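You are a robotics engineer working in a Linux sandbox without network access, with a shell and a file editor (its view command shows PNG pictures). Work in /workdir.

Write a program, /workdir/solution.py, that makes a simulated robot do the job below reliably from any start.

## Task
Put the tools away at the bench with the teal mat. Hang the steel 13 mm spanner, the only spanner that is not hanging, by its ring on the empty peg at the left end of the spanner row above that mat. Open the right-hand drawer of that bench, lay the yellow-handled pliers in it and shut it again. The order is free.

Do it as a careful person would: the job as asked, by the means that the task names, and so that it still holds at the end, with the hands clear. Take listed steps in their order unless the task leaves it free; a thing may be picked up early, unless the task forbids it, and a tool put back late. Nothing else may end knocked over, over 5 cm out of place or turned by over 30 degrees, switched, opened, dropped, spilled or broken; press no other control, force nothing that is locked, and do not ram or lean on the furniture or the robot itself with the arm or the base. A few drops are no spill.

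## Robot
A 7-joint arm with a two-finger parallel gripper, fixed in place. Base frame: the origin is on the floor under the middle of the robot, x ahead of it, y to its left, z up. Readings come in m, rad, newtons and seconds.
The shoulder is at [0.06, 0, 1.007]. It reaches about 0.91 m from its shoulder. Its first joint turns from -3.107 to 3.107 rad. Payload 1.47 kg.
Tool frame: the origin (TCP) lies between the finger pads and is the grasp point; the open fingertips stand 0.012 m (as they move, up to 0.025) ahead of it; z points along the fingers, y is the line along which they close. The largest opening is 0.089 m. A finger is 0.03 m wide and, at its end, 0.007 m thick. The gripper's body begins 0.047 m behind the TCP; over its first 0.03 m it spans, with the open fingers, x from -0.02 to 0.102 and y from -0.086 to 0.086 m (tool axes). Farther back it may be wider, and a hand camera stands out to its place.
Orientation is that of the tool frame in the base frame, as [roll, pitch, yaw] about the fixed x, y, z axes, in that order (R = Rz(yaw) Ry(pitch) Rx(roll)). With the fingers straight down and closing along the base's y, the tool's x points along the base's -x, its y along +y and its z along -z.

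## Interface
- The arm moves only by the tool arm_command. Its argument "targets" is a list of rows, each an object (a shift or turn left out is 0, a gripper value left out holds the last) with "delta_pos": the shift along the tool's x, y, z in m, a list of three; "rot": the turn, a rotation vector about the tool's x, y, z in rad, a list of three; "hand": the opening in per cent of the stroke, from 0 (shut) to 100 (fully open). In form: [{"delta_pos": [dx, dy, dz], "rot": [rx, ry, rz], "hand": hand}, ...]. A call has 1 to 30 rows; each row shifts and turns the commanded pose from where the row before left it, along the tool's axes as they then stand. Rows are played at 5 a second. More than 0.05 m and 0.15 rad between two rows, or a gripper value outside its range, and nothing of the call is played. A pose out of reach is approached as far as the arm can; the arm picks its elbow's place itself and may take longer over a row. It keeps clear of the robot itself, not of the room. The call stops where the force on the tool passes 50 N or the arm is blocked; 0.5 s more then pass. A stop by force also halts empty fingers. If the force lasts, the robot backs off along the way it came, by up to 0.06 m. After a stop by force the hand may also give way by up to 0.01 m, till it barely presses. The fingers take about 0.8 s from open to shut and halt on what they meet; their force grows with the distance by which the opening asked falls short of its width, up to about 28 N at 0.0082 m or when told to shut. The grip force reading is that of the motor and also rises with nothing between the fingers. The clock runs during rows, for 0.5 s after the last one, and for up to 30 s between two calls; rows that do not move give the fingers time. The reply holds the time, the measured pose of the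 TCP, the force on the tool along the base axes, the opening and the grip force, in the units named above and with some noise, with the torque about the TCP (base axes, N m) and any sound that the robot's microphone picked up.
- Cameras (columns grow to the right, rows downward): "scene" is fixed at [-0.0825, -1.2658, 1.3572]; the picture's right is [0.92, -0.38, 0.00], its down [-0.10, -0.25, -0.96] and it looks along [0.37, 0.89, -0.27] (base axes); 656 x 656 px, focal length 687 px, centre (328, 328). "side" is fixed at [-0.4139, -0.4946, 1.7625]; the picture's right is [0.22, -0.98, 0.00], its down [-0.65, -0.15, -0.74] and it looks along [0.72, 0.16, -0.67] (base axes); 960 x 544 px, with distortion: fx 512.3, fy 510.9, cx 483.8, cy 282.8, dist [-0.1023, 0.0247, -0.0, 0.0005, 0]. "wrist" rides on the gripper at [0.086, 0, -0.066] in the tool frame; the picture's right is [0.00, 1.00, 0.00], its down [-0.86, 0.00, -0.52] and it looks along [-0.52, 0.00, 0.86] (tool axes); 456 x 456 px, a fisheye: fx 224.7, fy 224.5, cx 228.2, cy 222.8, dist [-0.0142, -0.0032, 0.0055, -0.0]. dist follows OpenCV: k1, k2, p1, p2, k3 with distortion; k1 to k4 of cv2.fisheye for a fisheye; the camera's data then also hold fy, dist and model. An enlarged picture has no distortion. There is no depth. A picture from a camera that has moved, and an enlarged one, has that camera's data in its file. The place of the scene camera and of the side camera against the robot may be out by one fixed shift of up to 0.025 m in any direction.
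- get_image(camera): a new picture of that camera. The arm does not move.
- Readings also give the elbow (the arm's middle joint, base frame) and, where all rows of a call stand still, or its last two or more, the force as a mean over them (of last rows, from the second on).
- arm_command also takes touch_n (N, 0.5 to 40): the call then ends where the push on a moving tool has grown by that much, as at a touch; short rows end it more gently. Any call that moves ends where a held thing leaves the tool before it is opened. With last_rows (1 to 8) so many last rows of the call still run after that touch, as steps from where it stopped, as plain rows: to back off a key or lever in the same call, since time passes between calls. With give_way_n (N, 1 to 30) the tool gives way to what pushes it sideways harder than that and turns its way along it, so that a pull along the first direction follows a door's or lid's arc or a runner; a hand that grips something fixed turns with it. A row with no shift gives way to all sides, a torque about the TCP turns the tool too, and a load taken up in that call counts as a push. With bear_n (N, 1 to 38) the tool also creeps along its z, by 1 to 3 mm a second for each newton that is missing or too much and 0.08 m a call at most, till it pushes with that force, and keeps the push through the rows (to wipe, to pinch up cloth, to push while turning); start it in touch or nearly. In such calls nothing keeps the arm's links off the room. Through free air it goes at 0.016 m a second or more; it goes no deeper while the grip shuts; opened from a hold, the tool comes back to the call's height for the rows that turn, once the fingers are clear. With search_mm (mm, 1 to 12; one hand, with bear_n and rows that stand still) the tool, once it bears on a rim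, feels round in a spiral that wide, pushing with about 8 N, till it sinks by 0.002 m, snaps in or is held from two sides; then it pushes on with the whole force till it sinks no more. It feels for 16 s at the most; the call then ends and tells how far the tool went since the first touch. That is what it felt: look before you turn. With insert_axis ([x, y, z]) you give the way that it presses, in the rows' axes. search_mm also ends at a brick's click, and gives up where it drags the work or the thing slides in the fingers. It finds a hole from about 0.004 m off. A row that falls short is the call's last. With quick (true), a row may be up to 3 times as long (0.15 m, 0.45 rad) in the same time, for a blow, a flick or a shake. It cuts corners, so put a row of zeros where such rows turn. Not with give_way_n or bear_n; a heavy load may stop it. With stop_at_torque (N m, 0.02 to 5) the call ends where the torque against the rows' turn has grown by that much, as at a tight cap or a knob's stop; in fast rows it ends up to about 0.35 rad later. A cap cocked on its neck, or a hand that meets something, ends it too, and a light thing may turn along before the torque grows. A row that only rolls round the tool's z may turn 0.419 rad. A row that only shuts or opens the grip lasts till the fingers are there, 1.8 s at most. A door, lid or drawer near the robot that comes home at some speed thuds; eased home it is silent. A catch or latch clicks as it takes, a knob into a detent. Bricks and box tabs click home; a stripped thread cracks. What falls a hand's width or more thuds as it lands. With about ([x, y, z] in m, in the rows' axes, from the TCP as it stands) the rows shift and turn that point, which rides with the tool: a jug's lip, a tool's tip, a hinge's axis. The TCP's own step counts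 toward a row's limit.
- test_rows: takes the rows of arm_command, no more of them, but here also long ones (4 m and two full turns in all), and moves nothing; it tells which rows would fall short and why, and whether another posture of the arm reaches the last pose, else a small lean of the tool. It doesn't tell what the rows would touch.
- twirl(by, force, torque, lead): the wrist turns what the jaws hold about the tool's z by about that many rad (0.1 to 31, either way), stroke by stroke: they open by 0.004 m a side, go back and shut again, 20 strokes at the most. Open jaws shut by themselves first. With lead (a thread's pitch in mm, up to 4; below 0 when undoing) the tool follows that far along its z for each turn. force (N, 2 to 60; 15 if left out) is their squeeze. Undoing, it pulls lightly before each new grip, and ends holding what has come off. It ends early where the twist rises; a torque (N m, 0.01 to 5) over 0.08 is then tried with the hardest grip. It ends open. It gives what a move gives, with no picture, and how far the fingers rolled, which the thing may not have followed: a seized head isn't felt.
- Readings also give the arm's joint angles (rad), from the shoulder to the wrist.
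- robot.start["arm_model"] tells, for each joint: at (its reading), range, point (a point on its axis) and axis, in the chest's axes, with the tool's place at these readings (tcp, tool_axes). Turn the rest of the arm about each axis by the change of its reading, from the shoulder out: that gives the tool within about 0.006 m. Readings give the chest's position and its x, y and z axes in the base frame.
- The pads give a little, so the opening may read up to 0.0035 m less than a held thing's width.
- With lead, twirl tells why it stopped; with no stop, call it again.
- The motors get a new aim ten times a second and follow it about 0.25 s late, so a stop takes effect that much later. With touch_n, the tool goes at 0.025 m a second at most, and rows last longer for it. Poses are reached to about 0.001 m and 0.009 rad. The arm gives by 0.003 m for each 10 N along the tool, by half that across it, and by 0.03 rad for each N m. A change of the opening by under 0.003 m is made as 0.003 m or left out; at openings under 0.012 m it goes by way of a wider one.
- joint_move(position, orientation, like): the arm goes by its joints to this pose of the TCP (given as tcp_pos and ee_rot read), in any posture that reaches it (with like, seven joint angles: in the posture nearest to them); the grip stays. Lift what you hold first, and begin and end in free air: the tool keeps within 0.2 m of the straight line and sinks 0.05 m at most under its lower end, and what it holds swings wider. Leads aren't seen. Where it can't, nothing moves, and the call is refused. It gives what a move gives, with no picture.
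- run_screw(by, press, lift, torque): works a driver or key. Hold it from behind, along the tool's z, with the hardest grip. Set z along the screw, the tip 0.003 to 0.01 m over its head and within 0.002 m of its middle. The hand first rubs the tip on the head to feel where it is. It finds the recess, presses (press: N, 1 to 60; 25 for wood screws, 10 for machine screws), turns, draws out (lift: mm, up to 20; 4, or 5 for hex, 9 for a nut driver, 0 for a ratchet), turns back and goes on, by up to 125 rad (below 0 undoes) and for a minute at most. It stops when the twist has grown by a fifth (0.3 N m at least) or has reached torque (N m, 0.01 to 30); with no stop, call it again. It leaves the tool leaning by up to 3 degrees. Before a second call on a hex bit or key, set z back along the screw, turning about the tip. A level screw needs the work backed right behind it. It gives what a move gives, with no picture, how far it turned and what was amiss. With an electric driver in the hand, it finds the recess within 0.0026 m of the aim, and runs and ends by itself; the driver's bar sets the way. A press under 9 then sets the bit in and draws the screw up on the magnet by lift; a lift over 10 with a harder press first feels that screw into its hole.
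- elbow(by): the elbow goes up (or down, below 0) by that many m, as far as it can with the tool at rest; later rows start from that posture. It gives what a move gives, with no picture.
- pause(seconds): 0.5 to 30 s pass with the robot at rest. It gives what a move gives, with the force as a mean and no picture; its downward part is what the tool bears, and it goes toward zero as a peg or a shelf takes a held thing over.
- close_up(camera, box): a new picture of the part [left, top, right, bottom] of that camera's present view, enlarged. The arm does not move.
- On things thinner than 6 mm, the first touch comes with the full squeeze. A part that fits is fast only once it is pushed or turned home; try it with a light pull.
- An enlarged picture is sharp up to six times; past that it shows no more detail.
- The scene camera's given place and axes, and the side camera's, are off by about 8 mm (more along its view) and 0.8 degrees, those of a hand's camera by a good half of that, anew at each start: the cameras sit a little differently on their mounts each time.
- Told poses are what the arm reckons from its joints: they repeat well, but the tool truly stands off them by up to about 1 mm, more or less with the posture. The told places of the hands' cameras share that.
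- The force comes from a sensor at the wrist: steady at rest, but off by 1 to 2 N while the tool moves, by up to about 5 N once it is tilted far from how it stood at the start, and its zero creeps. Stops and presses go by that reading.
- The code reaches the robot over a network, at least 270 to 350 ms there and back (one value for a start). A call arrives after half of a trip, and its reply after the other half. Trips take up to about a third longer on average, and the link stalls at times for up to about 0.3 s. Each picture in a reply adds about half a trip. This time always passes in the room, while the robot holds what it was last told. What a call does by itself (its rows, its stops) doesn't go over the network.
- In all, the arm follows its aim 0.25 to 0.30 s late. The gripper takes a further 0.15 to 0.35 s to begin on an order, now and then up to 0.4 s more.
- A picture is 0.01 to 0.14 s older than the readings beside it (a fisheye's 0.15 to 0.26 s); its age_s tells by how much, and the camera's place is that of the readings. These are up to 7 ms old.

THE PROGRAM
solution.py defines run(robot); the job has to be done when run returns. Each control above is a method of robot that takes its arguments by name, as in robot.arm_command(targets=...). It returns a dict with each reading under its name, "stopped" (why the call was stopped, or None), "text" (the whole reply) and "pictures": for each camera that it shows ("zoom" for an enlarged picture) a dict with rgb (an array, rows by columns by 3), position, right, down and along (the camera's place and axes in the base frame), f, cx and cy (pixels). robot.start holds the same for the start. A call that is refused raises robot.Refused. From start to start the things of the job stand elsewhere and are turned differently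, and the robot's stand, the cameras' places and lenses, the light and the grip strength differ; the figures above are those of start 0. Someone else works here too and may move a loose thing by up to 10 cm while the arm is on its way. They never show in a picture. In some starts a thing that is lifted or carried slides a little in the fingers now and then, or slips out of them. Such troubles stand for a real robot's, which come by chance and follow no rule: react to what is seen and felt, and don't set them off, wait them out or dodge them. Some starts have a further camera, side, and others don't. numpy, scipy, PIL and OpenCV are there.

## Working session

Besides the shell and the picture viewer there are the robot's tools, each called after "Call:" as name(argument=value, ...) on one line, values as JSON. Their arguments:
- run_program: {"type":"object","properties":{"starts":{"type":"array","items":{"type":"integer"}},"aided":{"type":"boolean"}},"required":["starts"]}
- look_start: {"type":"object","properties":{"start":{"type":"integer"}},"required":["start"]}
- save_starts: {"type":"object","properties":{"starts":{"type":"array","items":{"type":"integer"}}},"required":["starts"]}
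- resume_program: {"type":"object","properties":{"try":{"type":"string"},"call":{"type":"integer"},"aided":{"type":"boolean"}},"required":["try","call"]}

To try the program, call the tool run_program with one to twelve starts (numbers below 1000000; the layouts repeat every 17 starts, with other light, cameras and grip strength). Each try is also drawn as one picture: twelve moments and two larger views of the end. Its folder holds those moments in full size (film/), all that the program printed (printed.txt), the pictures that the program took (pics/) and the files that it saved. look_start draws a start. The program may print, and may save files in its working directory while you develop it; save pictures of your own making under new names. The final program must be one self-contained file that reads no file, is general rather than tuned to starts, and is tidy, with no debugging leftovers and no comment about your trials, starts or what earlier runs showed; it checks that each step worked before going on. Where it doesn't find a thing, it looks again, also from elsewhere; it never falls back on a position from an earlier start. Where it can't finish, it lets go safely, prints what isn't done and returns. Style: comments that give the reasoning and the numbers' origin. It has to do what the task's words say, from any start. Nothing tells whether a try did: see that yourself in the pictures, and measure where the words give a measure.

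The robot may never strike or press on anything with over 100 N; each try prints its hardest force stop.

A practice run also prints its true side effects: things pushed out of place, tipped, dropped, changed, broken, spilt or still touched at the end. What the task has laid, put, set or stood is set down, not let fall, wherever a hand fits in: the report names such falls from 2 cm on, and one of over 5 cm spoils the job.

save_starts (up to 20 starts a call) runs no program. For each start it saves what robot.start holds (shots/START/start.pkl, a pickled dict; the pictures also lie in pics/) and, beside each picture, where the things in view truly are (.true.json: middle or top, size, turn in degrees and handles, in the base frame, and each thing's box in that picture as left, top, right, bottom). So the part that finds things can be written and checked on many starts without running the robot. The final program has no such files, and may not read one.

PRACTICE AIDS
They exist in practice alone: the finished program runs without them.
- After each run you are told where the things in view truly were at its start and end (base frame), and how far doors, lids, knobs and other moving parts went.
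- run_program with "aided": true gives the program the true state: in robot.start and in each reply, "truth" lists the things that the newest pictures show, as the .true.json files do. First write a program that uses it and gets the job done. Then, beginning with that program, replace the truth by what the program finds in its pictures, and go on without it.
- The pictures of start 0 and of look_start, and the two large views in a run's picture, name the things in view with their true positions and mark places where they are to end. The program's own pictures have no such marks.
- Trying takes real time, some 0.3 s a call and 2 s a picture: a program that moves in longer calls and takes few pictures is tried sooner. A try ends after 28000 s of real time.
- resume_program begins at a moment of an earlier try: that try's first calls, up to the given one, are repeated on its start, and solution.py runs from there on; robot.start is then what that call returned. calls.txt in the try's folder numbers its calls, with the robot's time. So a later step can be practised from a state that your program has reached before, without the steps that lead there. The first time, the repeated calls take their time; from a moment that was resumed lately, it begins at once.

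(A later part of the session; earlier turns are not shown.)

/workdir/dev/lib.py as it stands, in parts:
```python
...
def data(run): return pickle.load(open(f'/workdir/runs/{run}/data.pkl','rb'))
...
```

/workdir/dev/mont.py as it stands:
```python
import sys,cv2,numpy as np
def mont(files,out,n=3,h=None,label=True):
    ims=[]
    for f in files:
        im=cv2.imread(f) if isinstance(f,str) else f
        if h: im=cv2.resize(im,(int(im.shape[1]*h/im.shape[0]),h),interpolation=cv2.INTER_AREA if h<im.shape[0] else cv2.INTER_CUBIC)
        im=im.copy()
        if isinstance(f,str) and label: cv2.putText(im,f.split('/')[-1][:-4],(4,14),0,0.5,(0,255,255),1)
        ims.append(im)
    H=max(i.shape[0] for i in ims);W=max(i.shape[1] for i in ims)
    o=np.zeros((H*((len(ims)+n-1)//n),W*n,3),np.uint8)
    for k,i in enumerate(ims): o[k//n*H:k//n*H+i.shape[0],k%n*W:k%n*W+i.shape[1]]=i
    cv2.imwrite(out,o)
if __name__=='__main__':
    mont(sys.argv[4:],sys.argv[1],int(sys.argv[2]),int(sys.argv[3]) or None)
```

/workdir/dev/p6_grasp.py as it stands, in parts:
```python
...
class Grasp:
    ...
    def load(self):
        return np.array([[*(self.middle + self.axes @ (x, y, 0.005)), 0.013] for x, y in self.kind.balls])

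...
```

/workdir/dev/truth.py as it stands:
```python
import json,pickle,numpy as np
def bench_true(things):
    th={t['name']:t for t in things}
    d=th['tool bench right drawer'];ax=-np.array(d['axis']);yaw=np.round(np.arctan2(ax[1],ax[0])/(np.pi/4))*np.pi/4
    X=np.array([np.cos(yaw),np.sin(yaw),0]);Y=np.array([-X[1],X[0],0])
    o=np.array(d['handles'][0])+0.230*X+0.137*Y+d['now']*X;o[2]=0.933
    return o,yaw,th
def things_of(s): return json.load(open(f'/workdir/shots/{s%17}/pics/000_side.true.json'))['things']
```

```bash
cd /workdir && cat dev/p3_cam* dev/p5_find* dev/p6_grasp*; cat dev/lib.py
```

```text
# The wrist camera in the tool frame, and the usual error of its told place and axes, as the
# robot's description gives them.
LENS = np.array([0.086, 0.0, -0.066])
MOUNT_ERROR = np.array([0.004, 0.004, 0.008, 0.008, 0.008, 0.008])


class View:
    """A picture with its camera. mount corrects the told place and axes (6 numbers, own axes)."""

    def __init__(self, picture, mount=None):
        self.picture = picture
        self.rgb = picture["rgb"]
        self.axes = np.column_stack([picture[key] for key in ("right", "down", "along")])
        self.position = np.array(picture["position"], float)
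        if mount is not None:
            self.position = self.position + self.axes @ mount[:3]
            self.axes = self.axes @ Rotation.from_rotvec(mount[3:]).as_matrix()
        self.focal = np.array([picture["f"], picture.get("fy", picture["f"])])
        # The told centre counts from the picture's corner, array indices from a pixel's middle.
        self.centre = np.array([picture["cx"], picture["cy"]]) - 0.5
        self.fisheye = picture.get("model") == "fisheye"
        self.dist = np.array(picture.get("dist", np.zeros(5)), float)

    def stretch(self, radius):
        """The lens's radial factor; its tangential terms are under a third of a pixel."""
        k, r2 = self.dist, radius * radius
        if self.fisheye:
            return 1 + r2 * (k[0] + r2 * (k[1] + r2 * (k[2] + r2 * k[3])))
        return 1 + r2 * (k[0] + r2 * (k[1] + r2 * k[4]))

    def project(self, points):
        p = (np.asarray(points, float) - self.position) @ self.axes
        off = np.linalg.norm(p[..., :2], axis=-1) + 1e-12
        angle = np.arctan2(off, p[..., 2])
        radius = angle if self.fisheye else np.tan(np.minimum(angle, 1.3))
        return p[..., :2] * (radius * self.stretch(radius) / off)[..., None] * self.focal + self.centre

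    def rays(self, pixels):
        p = (np.asarray(pixels, float) - self.centre) / self.focal
        seen = np.linalg.norm(p, axis=-1) + 1e-12
        radius = seen
        for _ in range(10):
            radius = seen / self.stretch(radius)
        angle = radius if self.fisheye else np.arctan(radius)
        local = np.concatenate([p * (np.sin(angle) / seen)[..., None], np.cos(angle)[..., None]], axis=-1)
        return local @ self.axes.T

    def on_plane(self, pixels, point, normal=UP):
        rays = self.rays(pixels)
        return self.position + rays * (np.dot(point - self.position, normal) / (rays @ normal))[..., None]

    def sample(self, points, image=None):
        """The picture's values at a 2-D array of places in the room, and which of them it shows."""
        pixels = self.project(points).astype(np.float32)
        image = self.rgb if image is None else image
        values = cv2.remap(image, pixels[..., 0], pixels[..., 1], cv2.INTER_LINEAR,
                           borderMode=cv2.BORDER_REPLICATE)
        shown = np.all((pixels >= 0) & (pixels <= np.array(image.shape[1::-1]) - 1), axis=-1)
        if self.fisheye:
            shown &= np.linalg.norm(pixels - self.centre, axis=-1) < 0.52 * image.shape[0]
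        return values, shown


def grid(origin, across, down, us, vs):
    """Places origin + u * across + v * down, as rows (v) by columns (u)."""
    return origin + np.asarray(us)[None, :, None] * across + np.asarray(vs)[:, None, None] * down


def viewpoint(target, direction, distance, side):
    """A tool pose whose camera sees target along direction, in the part that the fingers leave free.

    That part is centred 20 degrees above the camera's axis, 11 degrees inward of the tool's z.
    """
    rot = tool_axes(direction, side) @ turn([0, 1, 0], np.radians(11))
    return target - unit(direction) * distance - rot @ LENS, rot


# The tools' outlines, measured in close-ups from above. x runs from the middle towards the
# spanner's ring and towards the pliers' jaws.
RING_AT, RING_RADIUS, HOLE_RADIUS, RING_THICKNESS = 0.085, 0.0126, 0.0067, 0.008
SHANK_WIDTH, HANDLE_WIDTH = 0.0115, 0.0098
HANDLE_LINE = np.array([(0.019, 0.003), (-0.005, 0.0152), (-0.047, 0.028), (-0.065, 0.0315)])


def spanner_outline(p):
    """Signed distance from the spanner's outline, negative inside."""
    x, y = p[..., 0], np.abs(p[..., 1])
    ring = np.abs(np.hypot(x - RING_AT, y) - (RING_RADIUS + HOLE_RADIUS) / 2) - (RING_RADIUS - HOLE_RADIUS) / 2
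    shank = np.maximum(np.abs(x + 0.004) - 0.079, y - SHANK_WIDTH / 2)
    head = np.maximum(np.hypot(x + 0.089, y) - 0.0112, -0.089 - x)
    jaws = np.maximum(np.abs(x + 0.093) - 0.0045, np.abs(y - 0.0085) - 0.0023)
    return np.minimum.reduce([ring, shank, head, jaws])


def handles_outline(p):
    """Signed distance from the pliers' two yellow handles."""
    p = np.stack([p[..., 0], np.abs(p[..., 1])], axis=-1)
    return np.minimum.reduce([segment_distance(p, a, b)
                              for a, b in zip(HANDLE_LINE, HANDLE_LINE[1:])]) - HANDLE_WIDTH / 2


def pliers_outline(p):
    jaws = segment_distance(p, (0.02, 0), (0.068, 0)) - np.interp(p[..., 0], (0.02, 0.068), (0.009, 0.003))
    return np.minimum(handles_outline(p), jaws)


def steel_evidence(colours, on_mat, shown):
    """From -1 to 1: grey where the mat is teal, and dark where the bench is white."""
    r, g, _ = np.moveaxis(colours.astype(np.float32) + 4, -1, 0)
    if (on_mat & shown).sum() < 100:
        return np.zeros_like(r)
    mat_ratio, mat_green = np.median((r / g)[on_mat & shown]), np.median(g[on_mat & shown])
    grey = np.clip((r / g - mat_ratio - 0.24) / 0.12, -1, 1)
    dark = np.clip((0.85 - g / mat_green) / 0.15, -1, 1)
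    return np.where(on_mat, grey, dark)


def yellow_evidence(colours, *_):
    r, g, b = np.moveaxis(colours.astype(np.float32) + 4, -1, 0)
    return np.clip(np.minimum((g - b) / g - 0.3, np.minimum(r / g - 0.9, g / r - 0.6)) / 0.1, -1, 1)


def hidden_by_hand(view, places, opening):
    """Which places the fingers or the gripper's body hide from the wrist camera."""
    # The camera's told axes in the tool frame give the tool's axes back.
    own = np.array([[0, -0.857, -0.516], [1, 0, 0], [0, -0.516, 0.857]])
    rays = (places - view.position) @ view.axes @ own.T
    inward = np.minimum(rays[..., 0], -1e-6)
    hidden = LENS[2] + rays[..., 2] * (0.03 - LENS[0]) / inward < -0.04
    for face in (0.018, 0.0, -0.018):
        reach = (face - LENS[0]) / inward
        y, z = np.abs(rays[..., 1] * reach), LENS[2] + rays[..., 2] * reach
        hidden |= (reach < 1) & (z < 0.028) & (y > opening / 2 - 0.004) & (y < opening / 2 + 0.02 + 0.6 * (0.028 - z))
    return hidden


def stencil(outline, points):
    """Weights that sum to 1/2 inside an outline and to -1/2 on a band round it."""
    distance = outline(points)
    inside, band = distance < 0, (distance > 0) & (distance < 0.005)
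    return (0.5 * inside / inside.sum() - 0.5 * band / band.sum()).astype(np.float32)


def match_outline(evidence, xs, ys, outline):
    """The (x, y, yaw) where an outline fits a map of evidence (rows y, columns x), and its score."""
    cell = xs[1] - xs[0]
    coarse = cv2.GaussianBlur(evidence, (0, 0), 0.0012 / cell)[::2, ::2]
    span = np.arange(-53, 54) * 2 * cell
    square = np.stack(np.meshgrid(span, span), axis=-1)
    peaks = []
    for yaw in np.radians(np.arange(0, 360, 4)):
        scores = cv2.filter2D(coarse, -1, stencil(outline, square @ turn(UP, yaw)[:2, :2]),
                              borderType=cv2.BORDER_CONSTANT)
        row, column = np.unravel_index(scores.argmax(), scores.shape)
        peaks.append((scores.max(), xs[2 * column], ys[2 * row], yaw))
    peaks.sort(reverse=True)

    span = np.arange(-0.106, 0.106, 0.0007)
    points = np.stack(np.meshgrid(span, span), axis=-1).reshape(-1, 2)
    weights = stencil(outline, points)
    points, weights = points[weights != 0], weights[weights != 0]
    smooth = cv2.GaussianBlur(evidence, (0, 0), 0.7)

    def misfit(guess):
        at = ((points @ turn(UP, guess[2])[:2, :2].T + guess[:2] - (xs[0], ys[0])) / cell).astype(np.float32)
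        return -float(cv2.remap(smooth, at[None, :, 0], at[None, :, 1], cv2.INTER_LINEAR)[0] @ weights)

    # The spanner's ends differ little, so the best fit is also tried end for end.
    guesses = [peak[1:] for peak in peaks[:3]] + [np.add(peaks[0][1:], (0, 0, np.pi))]
    steps = np.vstack([np.zeros(3), np.diag([0.003, 0.003, 0.03])])
    fits = [minimize(misfit, guess, method="Nelder-Mead",
                     options={"initial_simplex": guess + steps, "xatol": 1e-4, "fatol": 1e-4})
            for guess in map(np.array, guesses)]
    best = min(fits, key=lambda fit: fit.fun)
    return best.x, -best.fun


class Lying:
    """A tool that lies flat: its middle on the surface below it, and its axes."""

    def __init__(self, middle, yaw):
        self.middle, self.yaw, self.axes = middle, yaw, turn(UP, yaw)

    def world(self, x, y):
        return self.middle + self.axes @ np.array([x, y, 0.0])

    def moved_from(self, other):
        """How far its ends have gone, at most."""
        return max(np.linalg.norm(self.world(x, 0) - other.world(x, 0)) for x in (-0.07, 0.07))


def find_lying(view, opening, bench, kind, in_drawer=False, share=1.0):
    """A tool on the bench round the mat, or on the drawer's floor; or None. That share of it must show."""
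    area, level = (bench.drawer.area(), bench.drawer.floor) if in_drawer else ((-0.22, 0.21, -0.37, 0.37), 0.0)
    xs, ys = np.arange(area[0], area[1], 0.001), np.arange(area[2], area[3], 0.001)
    # Both tools are widest about 5 mm above what they lie on.
    places = grid(bench.world([0, 0, level + 0.005]), bench.ahead, bench.left, xs, ys)
    colours, shown = view.sample(places)
    shown &= ~hidden_by_hand(view, places, opening)
    behind = bench.local(view.on_plane(view.project(places), bench.origin))
    on_mat = np.all(np.abs(behind[..., :2]) < MAT_SIZE / 2 - 0.001, axis=-1)
    evidence = (kind.evidence(colours, on_mat, shown) * shown).astype(np.float32)
    (x, y, yaw), score = match_outline(evidence, xs, ys, kind.marked)
    print("  match", kind.name, np.array([x, y, np.degrees(yaw), score]))  #D
    return Lying(bench.world([x, y, level]), bench.yaw + yaw) if score > share * kind.least_score else None


def shade(view, places, reach):
    """How much darker than the white board around it each place is (0 to 1); reach is in cells."""
    colours, shown = view.sample(places)
    grey = cv2.GaussianBlur(colours.astype(np.float32).mean(axis=-1), (0, 0), 0.8)
    board = cv2.morphologyEx(grey, cv2.MORPH_CLOSE, np.ones((reach, reach), np.uint8))
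    return np.clip(1 - grey / (cv2.blur(board, (reach, reach)) + 1), 0, 1) * shown


def triangulate(origins, targets):
    """The place nearest to the rays from origins through targets, and their worst miss."""
    across = [np.eye(3) - np.outer(ray, ray) for ray in unit(np.subtract(targets, origins))]
    place = np.linalg.solve(sum(across), sum(m @ origin for m, origin in zip(across, origins)))
    return place, max(np.linalg.norm(m @ (place - origin)) for m, origin in zip(across, origins))


def hanging_rings(view, bench, depth):
    """The rings of the row of spanners above the mat, left to right, as seen on an upright plane."""
    places = grid(bench.world([depth, 0, 0]), -bench.left, -UP,
                  np.arange(-0.3, 0.3, 0.001), np.arange(-0.5, -0.1, 0.001))
    # The spanners take 0.5 to 0.8 of the board's light, their shadows under 0.2.
    dark = np.clip((shade(view, places, 41) - 0.2) / 0.25, 0, 1).astype(np.float32)

    def flanks(image, by):
        return np.roll(image, by, axis=1), np.roll(image, -by, axis=1)

    # A shank is dark over 90 mm with light board beside it; its ring bulges out to both sides.
    line = cv2.blur(dark, (5, 90))
    shank = line - np.maximum(*flanks(line, 13))
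    bulge = np.minimum(*flanks(cv2.blur(dark, (4, 14)), 8))
    strength = cv2.GaussianBlur(shank, (0, 0), 2).max(axis=0)
    rings = []
    for column in np.flatnonzero((strength > 0.6) & (strength == maximum_filter1d(strength, 31))):
        middle = np.argmax(shank[:, column] > 0.95 * shank[:, column].max())
        above = cv2.GaussianBlur(bulge, (0, 0), 2)[:middle, column]
        above[:max(middle - 90, 0)] = 0
        if above.max(initial=0) > 0.4:
            rings.append((above.argmax(), column))
    level = np.median([row for row, _ in rings]) if rings else 0
    return [places[row, column] for row, column in rings if abs(row - level) < 8]


def next_peg(views, bench):
    """Where the tip of the peg left of the hanging spanners should be, and the first ring; or None."""
    rows = [hanging_rings(view, bench, 0.19) for view in views]
    if min(map(len, rows)) < 3:
        return None
    origins = [view.position for view in views]
    rings = [triangulate(origins, seen) for seen in zip(*rows)]
    if max(miss for _, miss in rings) > 0.005:
        return None
    local = bench.local([ring for ring, _ in rings])
    pitch, first = np.polyfit(np.arange(len(local)), local[:, 1], 1)
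    # The hooks' tips stand 29 mm in front of the rings' middles and 14 mm above them.
    return bench.world([np.median(local[:, 0]) - 0.029, first - pitch, np.median(local[:, 2]) + 0.014])


def peg_tip(views, bench, near):
    """The middle of the hook's end face, from level close-ups; or None.

    The chrome hook is nearly as light as the board, but its end mirrors the dark shelf. It is
    the one dark spot with board above and beside it that all views put in the same place.
    """
    cell = 0.0002
    span = np.arange(-0.016, 0.016, cell)
    u, v = np.meshgrid(*[np.arange(-20, 21) * cell] * 2)
    spot, arch = np.hypot(u, v) < 0.0016, (np.abs(np.hypot(u, v) - 0.0027) < 0.0005) & (v < 0.0005)
    kernel = (spot / spot.sum() - arch / arch.sum()).astype(np.float32)
    best = (0.0, None)
    for depth in np.arange(-0.018, 0.018, 0.0004):
        places = grid(near + depth * bench.ahead, -bench.left, -UP, span, span)
        scores = []
        for view in views:
            dark = shade(view, places, 35).astype(np.float32)
            # The board's holes are black, the end face only grey.
            dark[cv2.dilate((dark > 0.72).astype(np.uint8), np.ones((7, 7), np.uint8)) > 0] = 0
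            scores.append(np.maximum(cv2.filter2D(dark, -1, kernel), 0))
        agreed = np.prod(scores, axis=0) ** (1 / len(views))
        if agreed.max() > best[0]:
            best = agreed.max(), places[np.unravel_index(agreed.argmax(), agreed.shape)]
    # The slanted end face looks 2.7 mm high, so the spot fits 0.6 mm below its middle.
    return best[1] + 0.0006 * UP if best[0] > 0.2 else None


def tip_through_ring(view, bench, tip):
    """The hook's tip, put right across the view from a close-up through the held ring.

    From this side the end face hardly shows. But right under it the chrome mirrors the green of
    the mat and the tape measure, in a strip 1.7 mm wide that begins 1.7 mm below the tip.
    """
    cell = 0.0001
    span = np.arange(-0.009, 0.009, cell)
    places = grid(tip, -bench.left, -UP, span, span)
    colours = view.sample(places - 0.0017 * UP)[0].astype(np.float32)
    green = (colours[..., 1] - colours[..., 0]) / (colours[..., 1] + 20)
    u, v = np.meshgrid(*[np.arange(-17, 18) * cell] * 2)
    strip = (np.abs(u) < 0.00085) & (v > 0)
    scores = cv2.filter2D(green, -1, (strip / strip.sum() - ~strip / (~strip).sum()).astype(np.float32))
    print("  glint", scores.max(), bench.local(places[np.unravel_index(scores.argmax(), scores.shape)]) - bench.local(tip))  #D
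    return places[np.unravel_index(scores.argmax(), scores.shape)] if scores.max() > 0.06 else tip


def find_handle(views, bench, xs):
    """The middle of the right-hand drawer's handle in the bench frame, within the depths xs; or None.

    It is a light bar, 0.11 m long, before two light plates on the black front. Only at the
    right depth do views from different heights agree on where these are.
    """
    ys, zs = np.arange(-0.33, 0.08, 0.001), np.arange(-0.22, -0.05, 0.001)
    y, z = np.abs(np.meshgrid(np.arange(-75, 76) * 0.001, np.arange(-35, 36) * 0.001))

    def kernel(inside, around):
        return (inside / inside.sum() - around / around.sum()).astype(np.float32)

    bar = kernel((y < 0.04) & (z < 0.0045), (y < 0.035) & (z > 0.0065) & (z < 0.012))
    to_plate = np.maximum(np.abs(y - 0.05) - 0.009, z - 0.0165)
    plates = kernel(to_plate < -0.001, (to_plate > 0.001) & (to_plate < 0.008))

    def light(view, x):
        colours, shown = view.sample(grid(bench.world([x, 0, 0]), bench.left, UP, ys, zs))
        grey = colours.astype(np.float32).mean(axis=-1)
        black = np.percentile(grey[shown], 25) if shown.any() else 0
        return (np.clip((grey - black - 8) / 25, 0, 1) * shown).astype(np.float32)

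    best = (0.0, None)
    for x in xs:
        scores = [np.maximum(cv2.filter2D(light(view, x + behind), -1, shape), 0)
                  for view in views for behind, shape in ((0, bar), (Drawer.STANDOFF, plates))]
        agreed = np.prod(scores, axis=0) ** (1 / len(scores))
        if agreed.max() > best[0]:
            row, column = np.unravel_index(agreed.argmax(), agreed.shape)
            best = agreed.max(), np.array([x, ys[column], zs[row]])
    print("  handle", best)  #D
    return best[1] if best[0] > 0.3 else None


def held_ring(view, pinch, ring, sideways):
    """The middle and the axis of the held spanner's ring, dark before the board; or None.

    ring is where it should be. The pads keep the shank running through the pinch and nearly
    square to sideways, so that the ring's middle also gives its axis.
    """
    def axis_at(middle):
        return unit(np.cross(middle - pinch, sideways))

    cell = 0.00025
    span = np.arange(-0.04, 0.04, cell)
    up = unit(ring - pinch)
    places = grid(ring, sideways, up, span, span)
    dark = np.clip((shade(view, places, 121) - 0.1) / 0.3, 0, 1).astype(np.float32)
    radius = np.hypot(*np.meshgrid(*[np.arange(-90, 91) * cell] * 2))
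    best = (0.0,)
    for scale in np.arange(0.7, 1.35, 0.05):
        inner, outer = 0.95 * scale * HOLE_RADIUS, 1.05 * scale * RING_RADIUS
        wall, hole = (radius > inner) & (radius < outer), radius < 0.9 * inner
        around = (radius > outer) & (radius < outer + 0.004)
        kernel = wall / wall.sum() - 0.5 * hole / hole.sum() - 0.5 * around / around.sum()
        scores = cv2.filter2D(dark, -1, kernel.astype(np.float32))
        if scores.max() > best[0]:
            best = scores.max(), scale, places[np.unravel_index(scores.argmax(), scores.shape)]
    if best[0] < 0.4:
        return None
    _, scale, seen = best

    # Spokes from the hole outward, all round but along the shank, meet the wall's two edges.
    steps = np.arange(0.5 * HOLE_RADIUS, 1.4 * RING_RADIUS, 0.0001) * scale
    angles = np.radians(np.arange(-135, 136, 5))[:, None, None]
    spokes = seen + steps[None, :, None] * (np.cos(angles) * up + np.sin(angles) * sideways)
    grey = view.sample(spokes)[0].astype(np.float32).mean(axis=-1)
    slope = np.gradient(cv2.GaussianBlur(np.log(grey + 20), (9, 1), 1.5), axis=1)
    inside = steps < scale * (HOLE_RADIUS + RING_RADIUS) / 2
    rows = np.arange(len(spokes))
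    inner = unit(spokes[rows, np.argmin(slope * inside, axis=1)] - view.position)
    outer = unit(spokes[rows, np.argmax(slope * ~inside, axis=1)] - view.position)

    def misses(guess):
        middle, twist = guess[:3], guess[3]
        axis = unit(axis_at(middle) + twist * sideways)

        def radii(rays):
            faces = [(np.dot(middle - view.position, axis) + side * RING_THICKNESS / 2) / (rays @ axis)
                     for side in (-1, 1)]
            return [np.linalg.norm(np.cross(view.position + rays * reach[:, None] - middle, axis), axis=1)
                    for reach in faces]

        # Seen askew, both faces narrow the hole and widen the outline. Edges are sharp to 0.2 mm.
        return np.concatenate([np.maximum(*radii(inner)) - HOLE_RADIUS,
                               np.minimum(*radii(outer)) - RING_RADIUS]) / 0.0002

    first = view.position + (seen - view.position) / scale
    fits = [least_squares(misses, [*first, twist], loss="cauchy", x_scale=[0.001] * 3 + [0.1]) for twist in (-0.1, 0.1)]
    fit = min(fits, key=lambda fit: fit.cost)
    print("  ring", best[:2], np.median(np.abs(fit.fun)), fit.x[3])  #D
    return (fit.x[:3], axis_at(fit.x[:3])) if np.median(np.abs(fit.fun)) < 2 else None


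def free_places(view, opening, bench):
    """Places on the drawer's floor where the pliers would lie on nothing else, with costs."""
    drawer = bench.drawer
    front, back, right, left = drawer.area()
    cell = 0.002
    xs, ys = np.arange(front, back, cell), np.arange(right, left, cell)
    places = grid(bench.world([0, 0, drawer.floor + 0.004]), bench.ahead, bench.left, xs, ys)
    colours, shown = view.sample(places)
    shown &= ~hidden_by_hand(view, places, opening)
    # Things differ from the plain floor around them, in colour or in brightness.
    floor = cv2.medianBlur(colours, 25).astype(np.float32)
    change = np.abs(cv2.GaussianBlur(colours.astype(np.float32), (0, 0), 1) - floor).max(axis=-1)
    clutter = np.clip(change / (floor.mean(axis=-1) + 10) / 0.2 - 0.5, 0, 1)
    # The yellow pliers themselves, should they have fallen in, will be gone.
    own = cv2.dilate((yellow_evidence(colours) > 0).astype(np.uint8), np.ones((7, 7), np.uint8)) > 0
    clutter = np.where(shown, clutter * ~own, 0.3).astype(np.float32)
    # Black things are hard to see in the shade at the back, so the front is preferred.
    off_centre = np.hypot(*np.meshgrid(xs - front - 0.09, (ys - ys.mean()) / 3))
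    span = np.arange(-55, 56) * cell
    square = np.stack(np.meshgrid(span, span), axis=-1)
    found = []
    for yaw in np.radians(np.arange(0, 360, 15)):
        distance = pliers_outline(square @ turn(UP, yaw)[:2, :2])
        # The fingers need 15 mm beside a handle; more room than that is better still.
        weights = np.clip(1 - distance / 0.035, 0, 1) ** 2
        near = cv2.filter2D(clutter, -1, (weights / weights.sum()).astype(np.float32))
        within = cv2.erode(np.ones(clutter.shape, np.uint8), (distance < 0.015).astype(np.uint8),
                           borderType=cv2.BORDER_CONSTANT, borderValue=0)
        cost = 60 * near + 15 * off_centre
        for row, column in 4 * np.argwhere((within > 0)[::4, ::4] & (cost[::4, ::4] < 3)):
            place = Lying(bench.world([xs[column], ys[row], drawer.floor]), bench.yaw + yaw)
            found.append((place, cost[row, column]))
    return found


# The fingers, as the robot's description gives them, at openings under 0.03 m.
FINGER_REACH, FINGER_WIDTH, FINGER_THICKNESS = 0.025, 0.03, 0.007


class Spanner:
    name, width = "spanner", SHANK_WIDTH
    evidence, marked, outline = map(staticmethod, (steel_evidence, spanner_outline, spanner_outline))
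    least_score = 0.52      # other dark, narrow things fit its outline by up to 0.45
    balls = [(x, 0) for x in np.linspace(-0.09, 0.09, 7)]
    # A hold is (x, y, heading of the camera's side). With the ring 0.1 m out on that side, the
    # camera looks through it.
    holds = [(RING_AT - 0.1, 0, 0)]
    # Leaning back brings the hand nearer to the shelf at the peg.
    leans, rolls, lean_cost = (0, 5, -5, 10, -10, 15), (0, -3, 3), 0.25


class Pliers:
    name, width = "pliers", HANDLE_WIDTH
    evidence, marked, outline = map(staticmethod, (yellow_evidence, handles_outline, pliers_outline))
    least_score = 0.4       # nothing else here is yellow and forked
    balls = [(0.065, 0), (0.04, 0), (0.015, 0), (-0.02, 0), (-0.055, 0.03), (-0.055, -0.03)]
    # The straight part of either handle, splayed by 17 degrees, with room for a finger inside it.
    holds = [(-0.024, side * 0.021, end - side * 17) for side in (-1, 1) for end in (0, 180)]
    # With more roll, the higher finger would miss the handle's middle.
    leans, rolls, lean_cost = (0, 8, 16, 23, 30), (0, -4, 4, -8, 8), 0.09


def standing_height(rot, opening):
    """The TCP's height over a surface that the lowest corner of the fingertips touches."""
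    rise = rot[2]
    return (-rise[2] * FINGER_REACH + abs(rise[0]) * FINGER_WIDTH / 2
            + abs(rise[1]) * (opening / 2 + FINGER_THICKNESS))


def way_down(pos, rot, bench, shoulder):
    """From a height at which the camera sees a whole tool, to just over it, to the surface.

    The arm reaches less far at that height, so the way begins nearer to the shoulder.
    """
    over = pos + 0.018 * UP
    high = over - 0.07 * rot[:, 2] + 0.04 * unit((shoulder - over) * (1, 1, 0))
    if over[2] < bench.origin[2]:
        high = np.array([*over[:2], bench.origin[2] + 0.08])
    return [(place, rot) for place in (high, over, pos - 0.004 * UP)]


class Grasp:
    """A pose with the fingertips down on the surface, astride a part of a lying tool.

    To reach far, the hand leans along the part or rolls across it (degrees).
    """

    GAP = 0.024     # the opening on the way down: 6 mm of play on each side of the part

    def __init__(self, kind, lying, hold, lean, roll):
        self.kind, self.source, self.hold, self.tilts = kind, lying, hold, (lean, roll)
        x, y, side = hold
        self.cost = kind.lean_cost * abs(lean) + (roll / 3.5) ** 2
        self.rot = (tool_axes(-UP, heading(lying.yaw + np.radians(side)))
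                    @ turn([1, 0, 0], np.radians(roll)) @ turn([0, 1, 0], np.radians(lean)))
        # The pads pinch the part 4 mm above the surface; leaning, they do so with their low corner.
        along, rise = -0.01 * np.clip(lean / 20, -1, 1), self.rot[2]
        self.pinch = np.array([along, 0, (0.004 - standing_height(self.rot, self.GAP) - rise[0] * along) / rise[2]])
        self.pos = lying.world(x, y) + 0.004 * UP - self.rot @ self.pinch
        # The tool's pose in the hand.
        self.middle, self.axes = self.rot.T @ (lying.middle - self.pos), self.rot.T @ lying.axes

    def load(self):
        return np.array([[*(self.middle + self.axes @ (x, y, 0.005)), 0.013] for x, y in self.kind.balls])

    def laying(self, place):
        """The hand's pose when the tool lies at that place."""
        rot = place.axes @ self.axes.T
        return place.middle - rot @ self.middle, rot
import sys,pickle,time,glob,json,os
sys.path.insert(0,'/workdir/dev')
exec(''.join(open(f'/workdir/dev/{f}.py').read() for f in sorted(os.path.basename(f)[:-3] for f in glob.glob('/workdir/dev/p[0-9]_*.py'))))
from truth import *
np.set_printoptions(precision=4,suppress=True,linewidth=200)
def data(run): return pickle.load(open(f'/workdir/runs/{run}/data.pkl','rb'))
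def save(name,im): cv2.imwrite(f'/workdir/viz/{name}.png',im[:,:,::-1] if im.ndim==3 else im)
def ruler(im,us,vs,step=0.02):
    im=im.copy()
    for u in np.arange(np.ceil(us.min()/step)*step,us.max(),step):
        k=int(np.argmin(abs(us-u)));im[:8,k]=(255,0,0);im[::6,k]=(255,0,0);cv2.putText(im,'%d'%round(u*1000),(k+2,18),0,0.35,(255,0,0))
    for v in np.arange(np.ceil(vs.min()/step)*step,vs.max(),step):
        k=int(np.argmin(abs(vs-v)));im[k,::6]=(255,0,0);cv2.putText(im,'%d'%round(v*1000),(2,k-2),0,0.35,(255,0,0))
    return im
def calib(d):
    P=[d[k] for k in ['v1','v2','v3','v5']];B=rough_bench(View(P[0]),np.array([0.06,0,1]),0.93)
    return fit_bench(P,B)
def pic(run,name):
    p=json.load(open(f'/workdir/runs/{run}/pics/{name}.json'));p['rgb']=cv2.imread(f'/workdir/runs/{run}/pics/{name}.png')[:,:,::-1].copy();return p
def survey_pics(run):
    fs=sorted(glob.glob(f'/workdir/runs/{run}/pics/*_wrist.png'))[1:5]
    return [pic(run,os.path.basename(f)[:-4]) for f in fs]
```

```bash
cd /workdir && python3 dev/mont.py viz/m.png 3 456 runs/010_start34/pics/{196,200,203,206,225,229,232,235}_wrist.png runs/010_start34/pics/189_zoom.png && ls viz/m.png; ls runs/008_start26/pics | tr '\n' ' ' | cut -c1-1500; cat runs/010_start34/printed.txt | head -30 | cut -c1-300
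```

```text
viz/m.png
000_scene.json 000_scene.png 000_side.json 000_side.png 000_wrist.json 000_wrist.png 005_wrist.json 005_wrist.png 009_wrist.json 009_wrist.png 011_wrist.json 011_wrist.png 015_wrist.json 015_wrist.png 020_wrist.json 020_wrist.png 022_wrist.json 022_wrist.png 025_wrist.json 025_wrist.png 026_zoom.json 026_zoom.png 028_wrist.json 028_wrist.png 029_zoom.json 029_zoom.png 032_wrist.json 032_wrist.png 033_zoom.json 033_zoom.png 039_wrist.json 039_wrist.png 042_wrist.json 042_wrist.png 046_wrist.json 046_wrist.png 064_wrist.json 064_wrist.png 067_wrist.json 067_wrist.png 069_wrist.json 069_wrist.png 071_wrist.json 071_wrist.png 074_wrist.json 074_wrist.png 075_zoom.json 075_zoom.png 077_wrist.json 077_wrist.png 078_zoom.json 078_zoom.png 081_wrist.json 081_wrist.png 082_zoom.json 082_zoom.png 088_wrist.json 088_wrist.png 091_wrist.json 091_wrist.png 093_wrist.json 093_wrist.png 096_wrist.json 096_wrist.png 100_wrist.json 100_wrist.png 103_wrist.json 103_wrist.png 105_wrist.json 105_wrist.png 107_wrist.json 107_wrist.png 110_wrist.json 110_wrist.png 111_zoom.json 111_zoom.png 113_wrist.json 113_wrist.png 114_zoom.json 114_zoom.png 116_wrist.json 116_wrist.png 117_zoom.json 117_zoom.png 123_wrist.json 123_wrist.png 126_wrist.json 126_wrist.png 128_wrist.json 128_wrist.png 131_wrist.json 131_wrist.png 135_wrist.json 135_wrist.png 137_wrist.json 137_wrist.png 140_wrist.json 140_wrist.png 142_wrist.json 142_wrist.png 144_wrist.json 144_wrist.png 145_zoom.json 145_zoom.png 147_wrist.json
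stow spanner: a move through free air ended early (stopped in row 4: the held thing left the tool; the commanded pose is now the measured one)
stow spanner: no spanner could be seen
stow spanner: no spanner could be seen
stow spanner: no spanner could be seen
stow spanner: no spanner could be seen
stow spanner: no spanner could be seen
Not done: hanging the spanner, since no spanner could be seen.
```

View /workdir/viz/m.png

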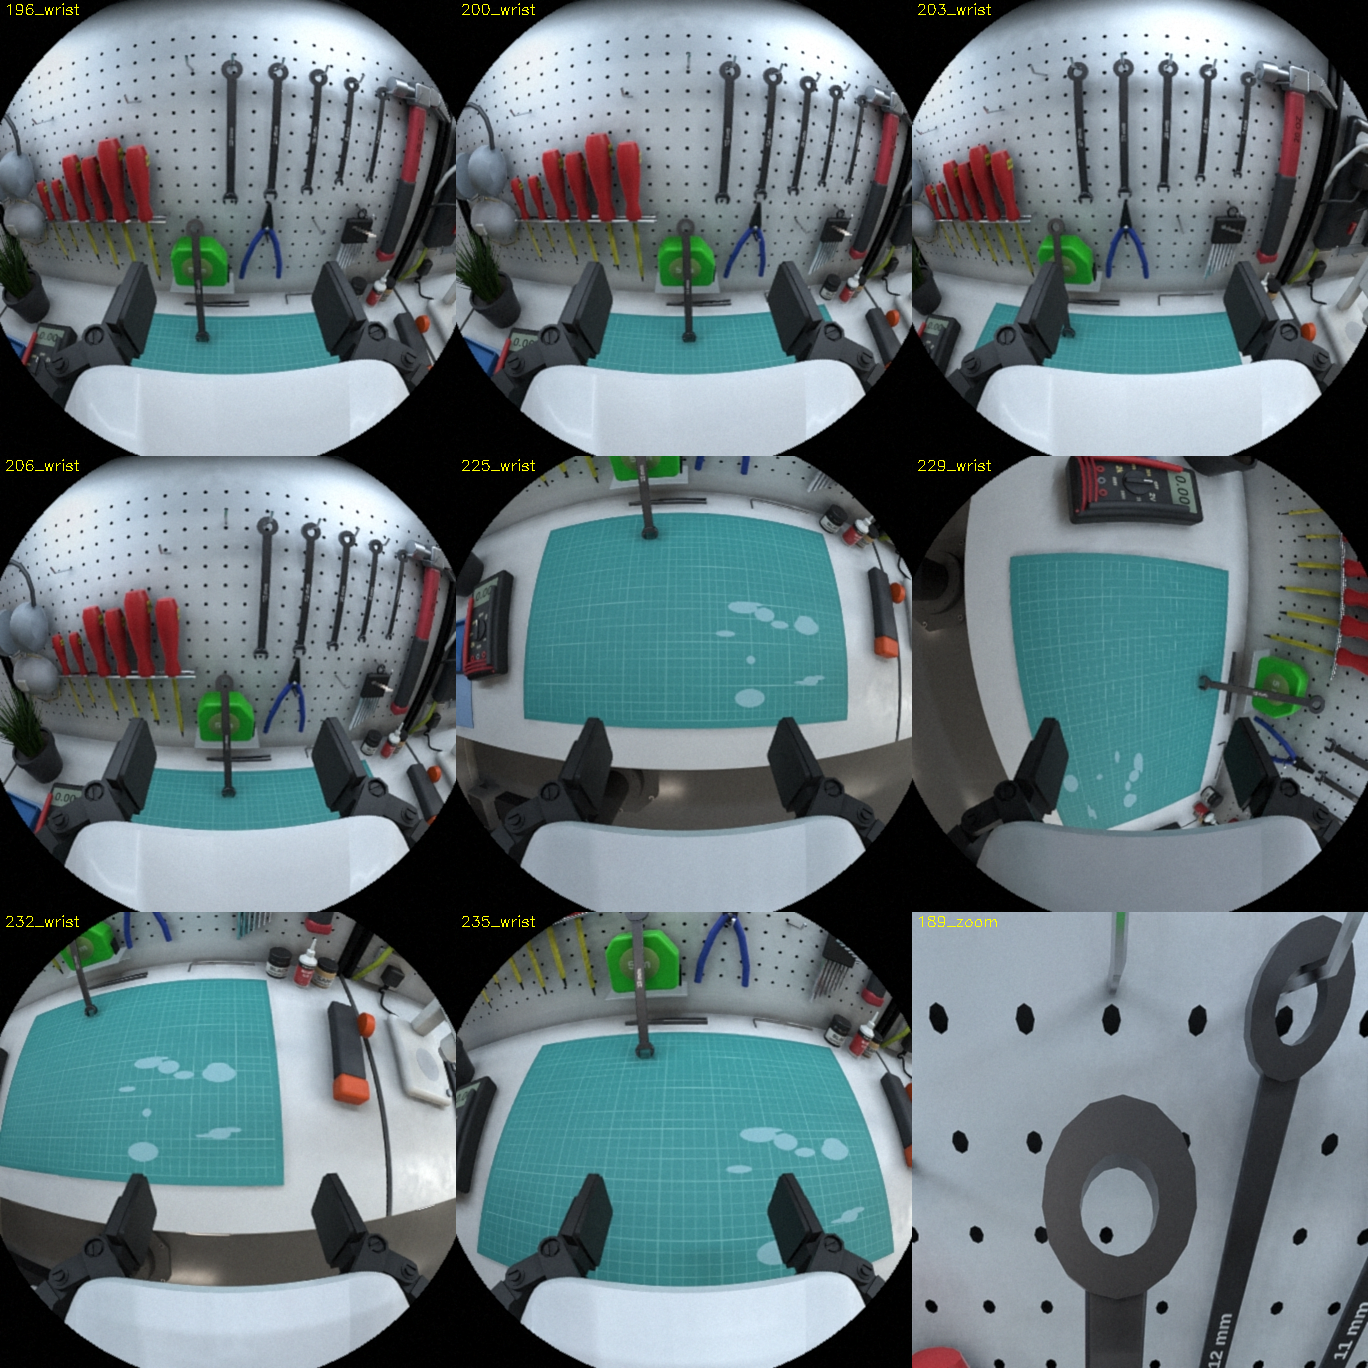

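```bash
cd /workdir && python3 dev/mont.py viz/m.png 3 456 runs/008_start26/pics/{064,067,069,071,088,091,093,096}_wrist.png && cat runs/008_start26/printed.txt | head -12 | cut -c1-300; sed -n 40,70p runs/008_start26/calls.txt | tr '\n' ';'; cat dev/truth.py | head -40
```

```text
stow spanner: a move by the joints ended early (the held thing left the tool; the commanded pose is now the measured one)
stow spanner: no spanner could be seen
stow spanner: no spanner could be seen
stow spanner: no spanner could be seen
stow pliers: a move by the joints ended early (the held thing left the tool; the commanded pose is now the measured one)
Not done: hanging the spanner, since no spanner could be seen.
40 65.8 s arm_command;41 67.6 s arm_command;42 69.5 s arm_command;43 71.4 s arm_command;44 72.7 s pause;45 74.7 s joint_move;46 76.8 s joint_move;47 78.2 s pause;48 80.5 s arm_command;49 82.3 s joint_move;50 84.2 s joint_move;51 84.6 s get_image;52 86.2 s joint_move;53 86.5 s get_image;54 88.8 s joint_move;55 89.1 s get_image;56 91.2 s arm_command;57 91.4 s get_image;58 93.3 s joint_move;59 93.7 s get_image;60 94.1 s close_up;61 95.7 s arm_command;62 96.0 s get_image;63 96.6 s close_up;64 98.2 s arm_command;65 98.5 s get_image;66 99.0 s close_up;67 101.0 s arm_command;68 103.5 s arm_command;69 105.5 s joint_move;70 107.3 s joint_move;import json,pickle,numpy as np
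def bench_true(things):
    th={t['name']:t for t in things}
    d=th['tool bench right drawer'];ax=-np.array(d['axis']);yaw=np.round(np.arctan2(ax[1],ax[0])/(np.pi/4))*np.pi/4
    X=np.array([np.cos(yaw),np.sin(yaw),0]);Y=np.array([-X[1],X[0],0])
    o=np.array(d['handles'][0])+0.230*X+0.137*Y+d['now']*X;o[2]=0.933
    return o,yaw,th
def things_of(s): return json.load(open(f'/workdir/shots/{s%17}/pics/000_side.true.json'))['things']
```

View /workdir/viz/m.png

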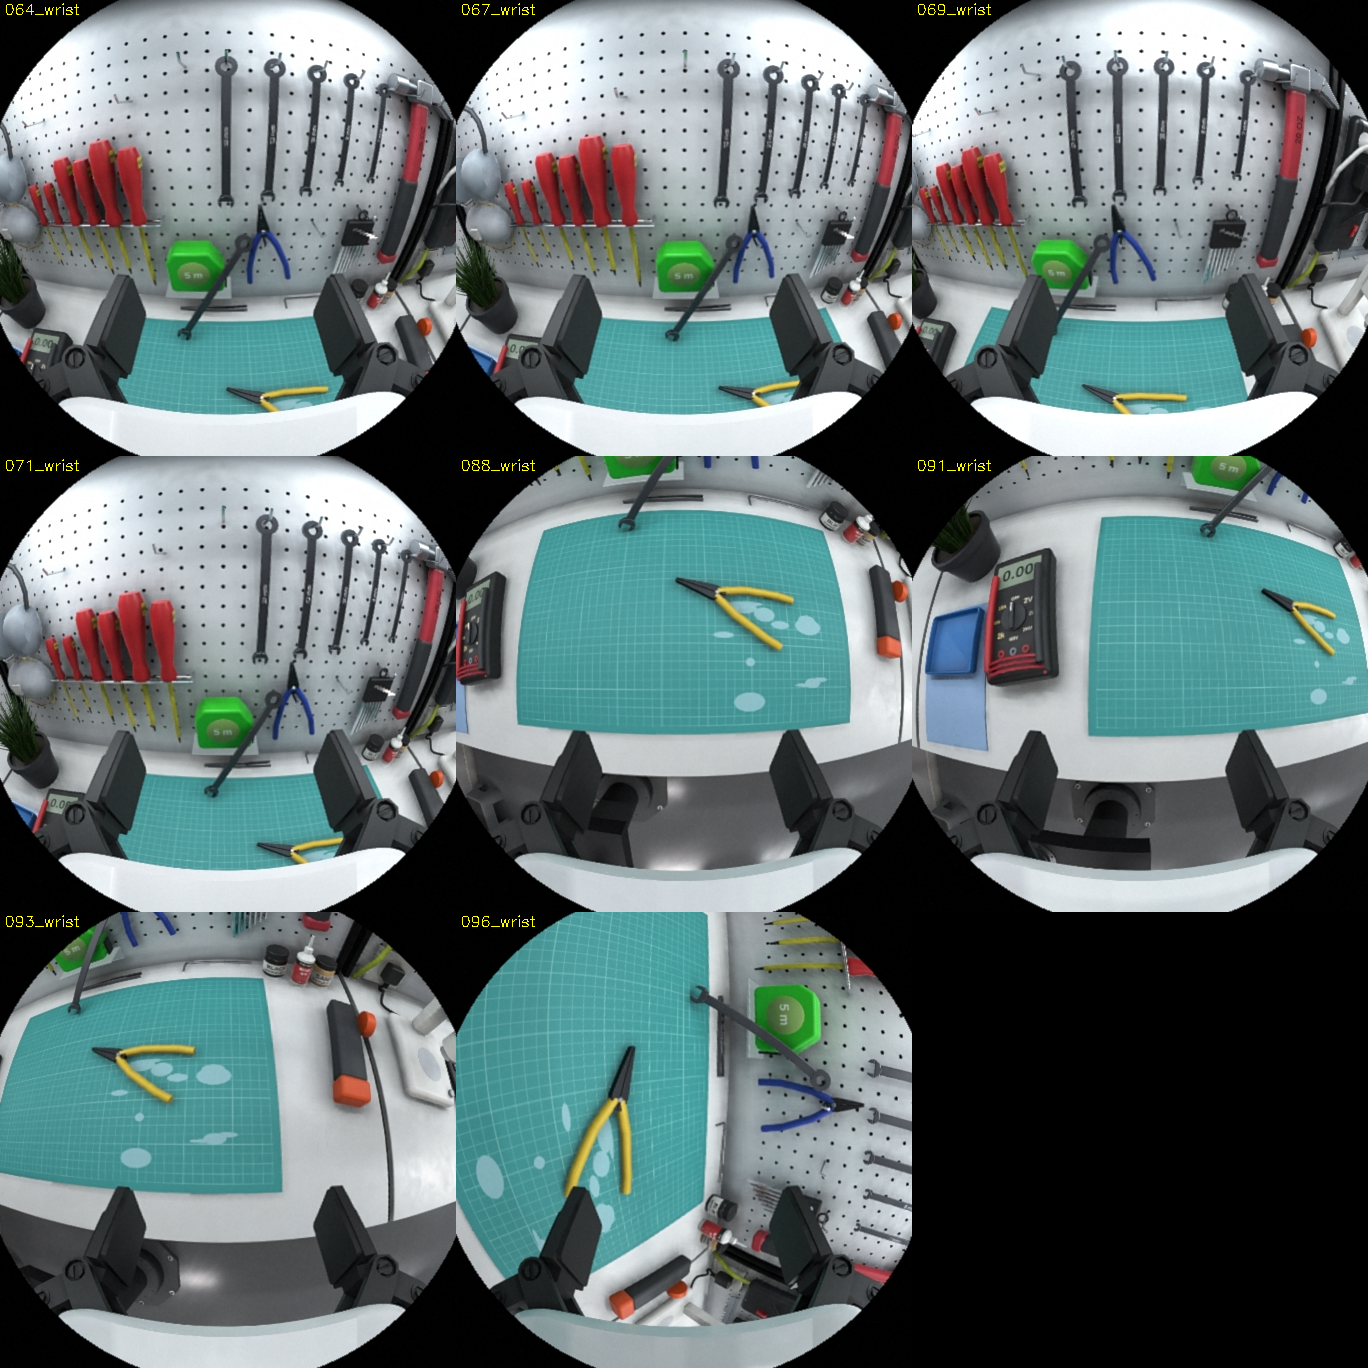

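```bash
cd /workdir && ls dev runs | tr '\n' ' '; cat dev/build.sh; cat dev/dry.sh; cat dev/edit.py; cat dev/p4_mat.py; python3 - <<'E'
import pickle
for r in ('010_start34','008_start26'):
    d=pickle.load(open(f'/workdir/runs/{r}/data.pkl','rb'));print(d['bench'])
E
```

```text
dev: base.py build.sh d1.txt d2.txt dry.py dry.sh e2.py e3.py edit.py lib.py logs.sh mont.py p1_geom.py p2_arm.py p3_cam.py p4_mat.py p5_find.py p6_grasp.py p7_job.py t1.py t10.py t11.py t12.py t13.py t14.py t15.py t16.py t17.py t18.py t19.py t2.py t20.py t21.py t22.py t23.py t3.py t4.py t5.py t6.py t7.py t8.py t9.py truth.py  runs: 002_start0 003_start0 004_start0 005_start0 005_start3 005_start8 005_start9 006_start0 007_start18 007_start19 007_start20 007_start22 007_start25 007_start26 008_start21 008_start22 008_start25 008_start26 008_start27 008_start29 009_start22 009_start23 009_start24 009_start26 009_start28 009_start29 009_start30 009_start31 010_start29 010_start32 010_start33 010_start34 010_start35 010_start36 cd /workdir
if [ "$1" = final ]; then cat dev/p[0-9]_*.py | grep -v '#D$' > solution.py; else cat dev/p[0-9]_*.py > solution.py; fi
python3 -c "import ast;ast.parse(open('/workdir/solution.py').read())"; wc -l solution.py
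export OMP_NUM_THREADS=1 OPENBLAS_NUM_THREADS=1; cd /workdir/dev; (python3 dry.py "$1" "range(0,9)" > d1.txt 2>&1 & python3 dry.py "$1" "range(9,17)" > d2.txt 2>&1; wait); cat d1.txt d2.txt
def sub(f,a,b):
    s=open(f).read();assert s.count(a)==1,(f,a,s.count(a));open(f,'w').write(s.replace(a,b))
def cut(f,a,b,new):
    s=open(f).read();assert s.count(a)==1,(f,a,s.count(a));i=s.index(a);j=s.index(b,i) if b else len(s);open(f,'w').write(s[:i]+new+s[j:])


MAT_SIZE = np.array([0.30, 0.45])   # an A3 cutting mat
MAT_THICKNESS = 0.003
USUAL_BENCH_HEIGHT = 0.93           # only to aim the first looks; the wrist camera measures it


def teal(rgb):
    """Teal is told by ratios of the colours, which light and exposure leave alone."""
    r, g, b = np.moveaxis(rgb.astype(np.float32), -1, 0)
    return (g > 1.3 * r + 4) & (b > 0.72 * g) & (b < 1.35 * g) & (g > 35)


def largest_blob(mask):
    count, labels, stats, _ = cv2.connectedComponentsWithStats(mask.astype(np.uint8))
    if count < 2:
        return np.zeros(mask.shape, bool)
    return labels == 1 + np.argmax(stats[1:, cv2.CC_STAT_AREA])


def rough_bench(view, shoulder, height):
    """The bench from the teal patch in any picture, to a few centimetres; None if there is none."""
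    cell = 0.004
    span = np.arange(-1.2, 1.2, cell)
    places = grid(np.array([0, 0, height]), np.array([1.0, 0, 0]), np.array([0, 1.0, 0]), span, span)
    colours, shown = view.sample(places)
    mask = (teal(colours) & shown).astype(np.uint8)
    mask = cv2.morphologyEx(mask, cv2.MORPH_CLOSE, np.ones((7, 7), np.uint8))
    mask = largest_blob(cv2.morphologyEx(mask, cv2.MORPH_OPEN, np.ones((7, 7), np.uint8)))
    if not 0.55 < mask.sum() * cell ** 2 / MAT_SIZE.prod() < 1.4:
        return None
    # The mat's own rectangle is laid over the patch, which a picture's border may have cut.
    points = places[mask][::5, :2]

    def overhang(guess):
        local = (points - guess[:2]) @ turn(UP, guess[2])[:2, :2]
        return np.sum(np.maximum(np.abs(local) - 0.95 * MAT_SIZE / 2, 0) ** 2)

    fits = [minimize(overhang, [*points.mean(axis=0), yaw], method="Powell") for yaw in np.arange(0, 3, 0.5)]
    x, y, yaw = min(fits, key=lambda fit: fit.fun).x
    # The robot stands in the aisle, so the pegboard is on the mat's far side.
    if np.dot(heading(yaw)[:2], np.array([x, y]) - shoulder[:2]) < 0:
        yaw += np.pi
    return Bench([x, y, height], yaw)


def mat_edges(view, bench, reach):
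    """Where the picture passes from the mat to the white top: rows of (column, row, axis, sign)."""
    found = []
    across = np.linspace(-reach, reach, 61)
    for axis in (0, 1):
        for sign in (-1, 1):
            out, along = sign * bench.axes[:, axis], bench.axes[:, 1 - axis]
            spots = np.linspace(-0.9, 0.9, 25) * MAT_SIZE[1 - axis] / 2
            places = grid(bench.origin + out * MAT_SIZE[axis] / 2, out, along, across, spots)
            colours, shown = view.sample(places)
            for line, colour, seen in zip(places, colours.astype(np.float32), shown):
                inside = np.flatnonzero(teal(colour))
                if not seen.all() or len(inside) < 5 or inside[-1] > len(across) - 5:
                    continue
                # Red differs most between the two. The edge is where it is halfway up.
                red, last = colour[:, 0], inside[-1]
                margin = int(np.ceil(0.005 / (across[1] - across[0])))
                low, high = np.median(red[inside]), red[last:last + margin + 1].max()
                if high < 1.7 * low or last - margin < 0:
                    continue
                top = last + int(np.argmax(red[last:last + margin + 1]))
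                k = np.flatnonzero(red[:top] < (low + high) / 2)[-1]
                share = ((low + high) / 2 - red[k]) / (red[k + 1] - red[k])
                found.append([*view.project(line[k] + share * (line[k + 1] - line[k])), axis, sign])
    return np.array(found).reshape(-1, 4)


def fit_bench(pictures, bench):
    """Fit the mat's pose and the wrist camera's mount to the mat's edges in several pictures.

    The mount is told some millimetres wrong, as much as the ring has play on the peg. Views
    with the hand turned differently tell that error from the mat's own place.
    """
    state = np.concatenate([bench.origin, [bench.yaw], np.zeros(6)])

    def misses(state, edges):
        guess, mount = Bench(state[:3], state[3]), state[4:]
        out = []
        for picture, edge in zip(pictures, edges):
            view, axis, sign = View(picture, mount), edge[:, 2].astype(int), edge[:, 3]
            lens, rays = guess.local(view.position), view.rays(edge[:, :2]) @ guess.axes
            # Of a side that faces the camera, the lower edge is seen against the bench.
            level = np.where(lens[axis] * sign > MAT_SIZE[axis] / 2, -MAT_THICKNESS, 0.0)
            points = lens + rays * ((level - lens[2]) / rays[:, 2])[:, None]
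            # Each miss counts in units of its usual size; for an edge that is 0.4 pixels.
            out.append((points[np.arange(len(edge)), axis] * sign - MAT_SIZE[axis] / 2) / 0.0006)
        return np.concatenate(out + [mount / MOUNT_ERROR])

    for reach in (0.03, 0.012, 0.009):
        edges = [mat_edges(View(picture, state[4:]), Bench(state[:3], state[3]), reach) for picture in pictures]
        # Each of the four sides must show in two pictures, or the mat could slide in the fit.
        sides = [np.bincount((2 * edge[:, 2] + (edge[:, 3] > 0)).astype(int), minlength=4) for edge in edges]
        if (np.array(sides) >= 10).sum(axis=0).min() < 2:
            return None
        fit = least_squares(misses, state, args=(edges,), loss="soft_l1", x_scale=0.01)
        state = fit.x
    print("  fit", fit.cost, len(fit.fun), state)  #D
    if np.median(np.abs(fit.fun)) > 1.5 or np.abs(state[4:] / MOUNT_ERROR).max() > 5:
        return None
    return Bench(state[:3], state[3]), state[4:]
(array([ 0.61138792, -0.35942476,  0.93157803]), np.float64(6.280338720150033), array([-0.00556029,  0.00283507, -0.00170929,  0.00609596,  0.00763634,
       -0.00255693]))
(array([0.31081149, 0.66136801, 0.93323277]), np.float64(1.5686519342476348), array([-0.00253628, -0.00041713,  0.00986361,  0.01133912,  0.01034316,
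        0.00075116]))
```

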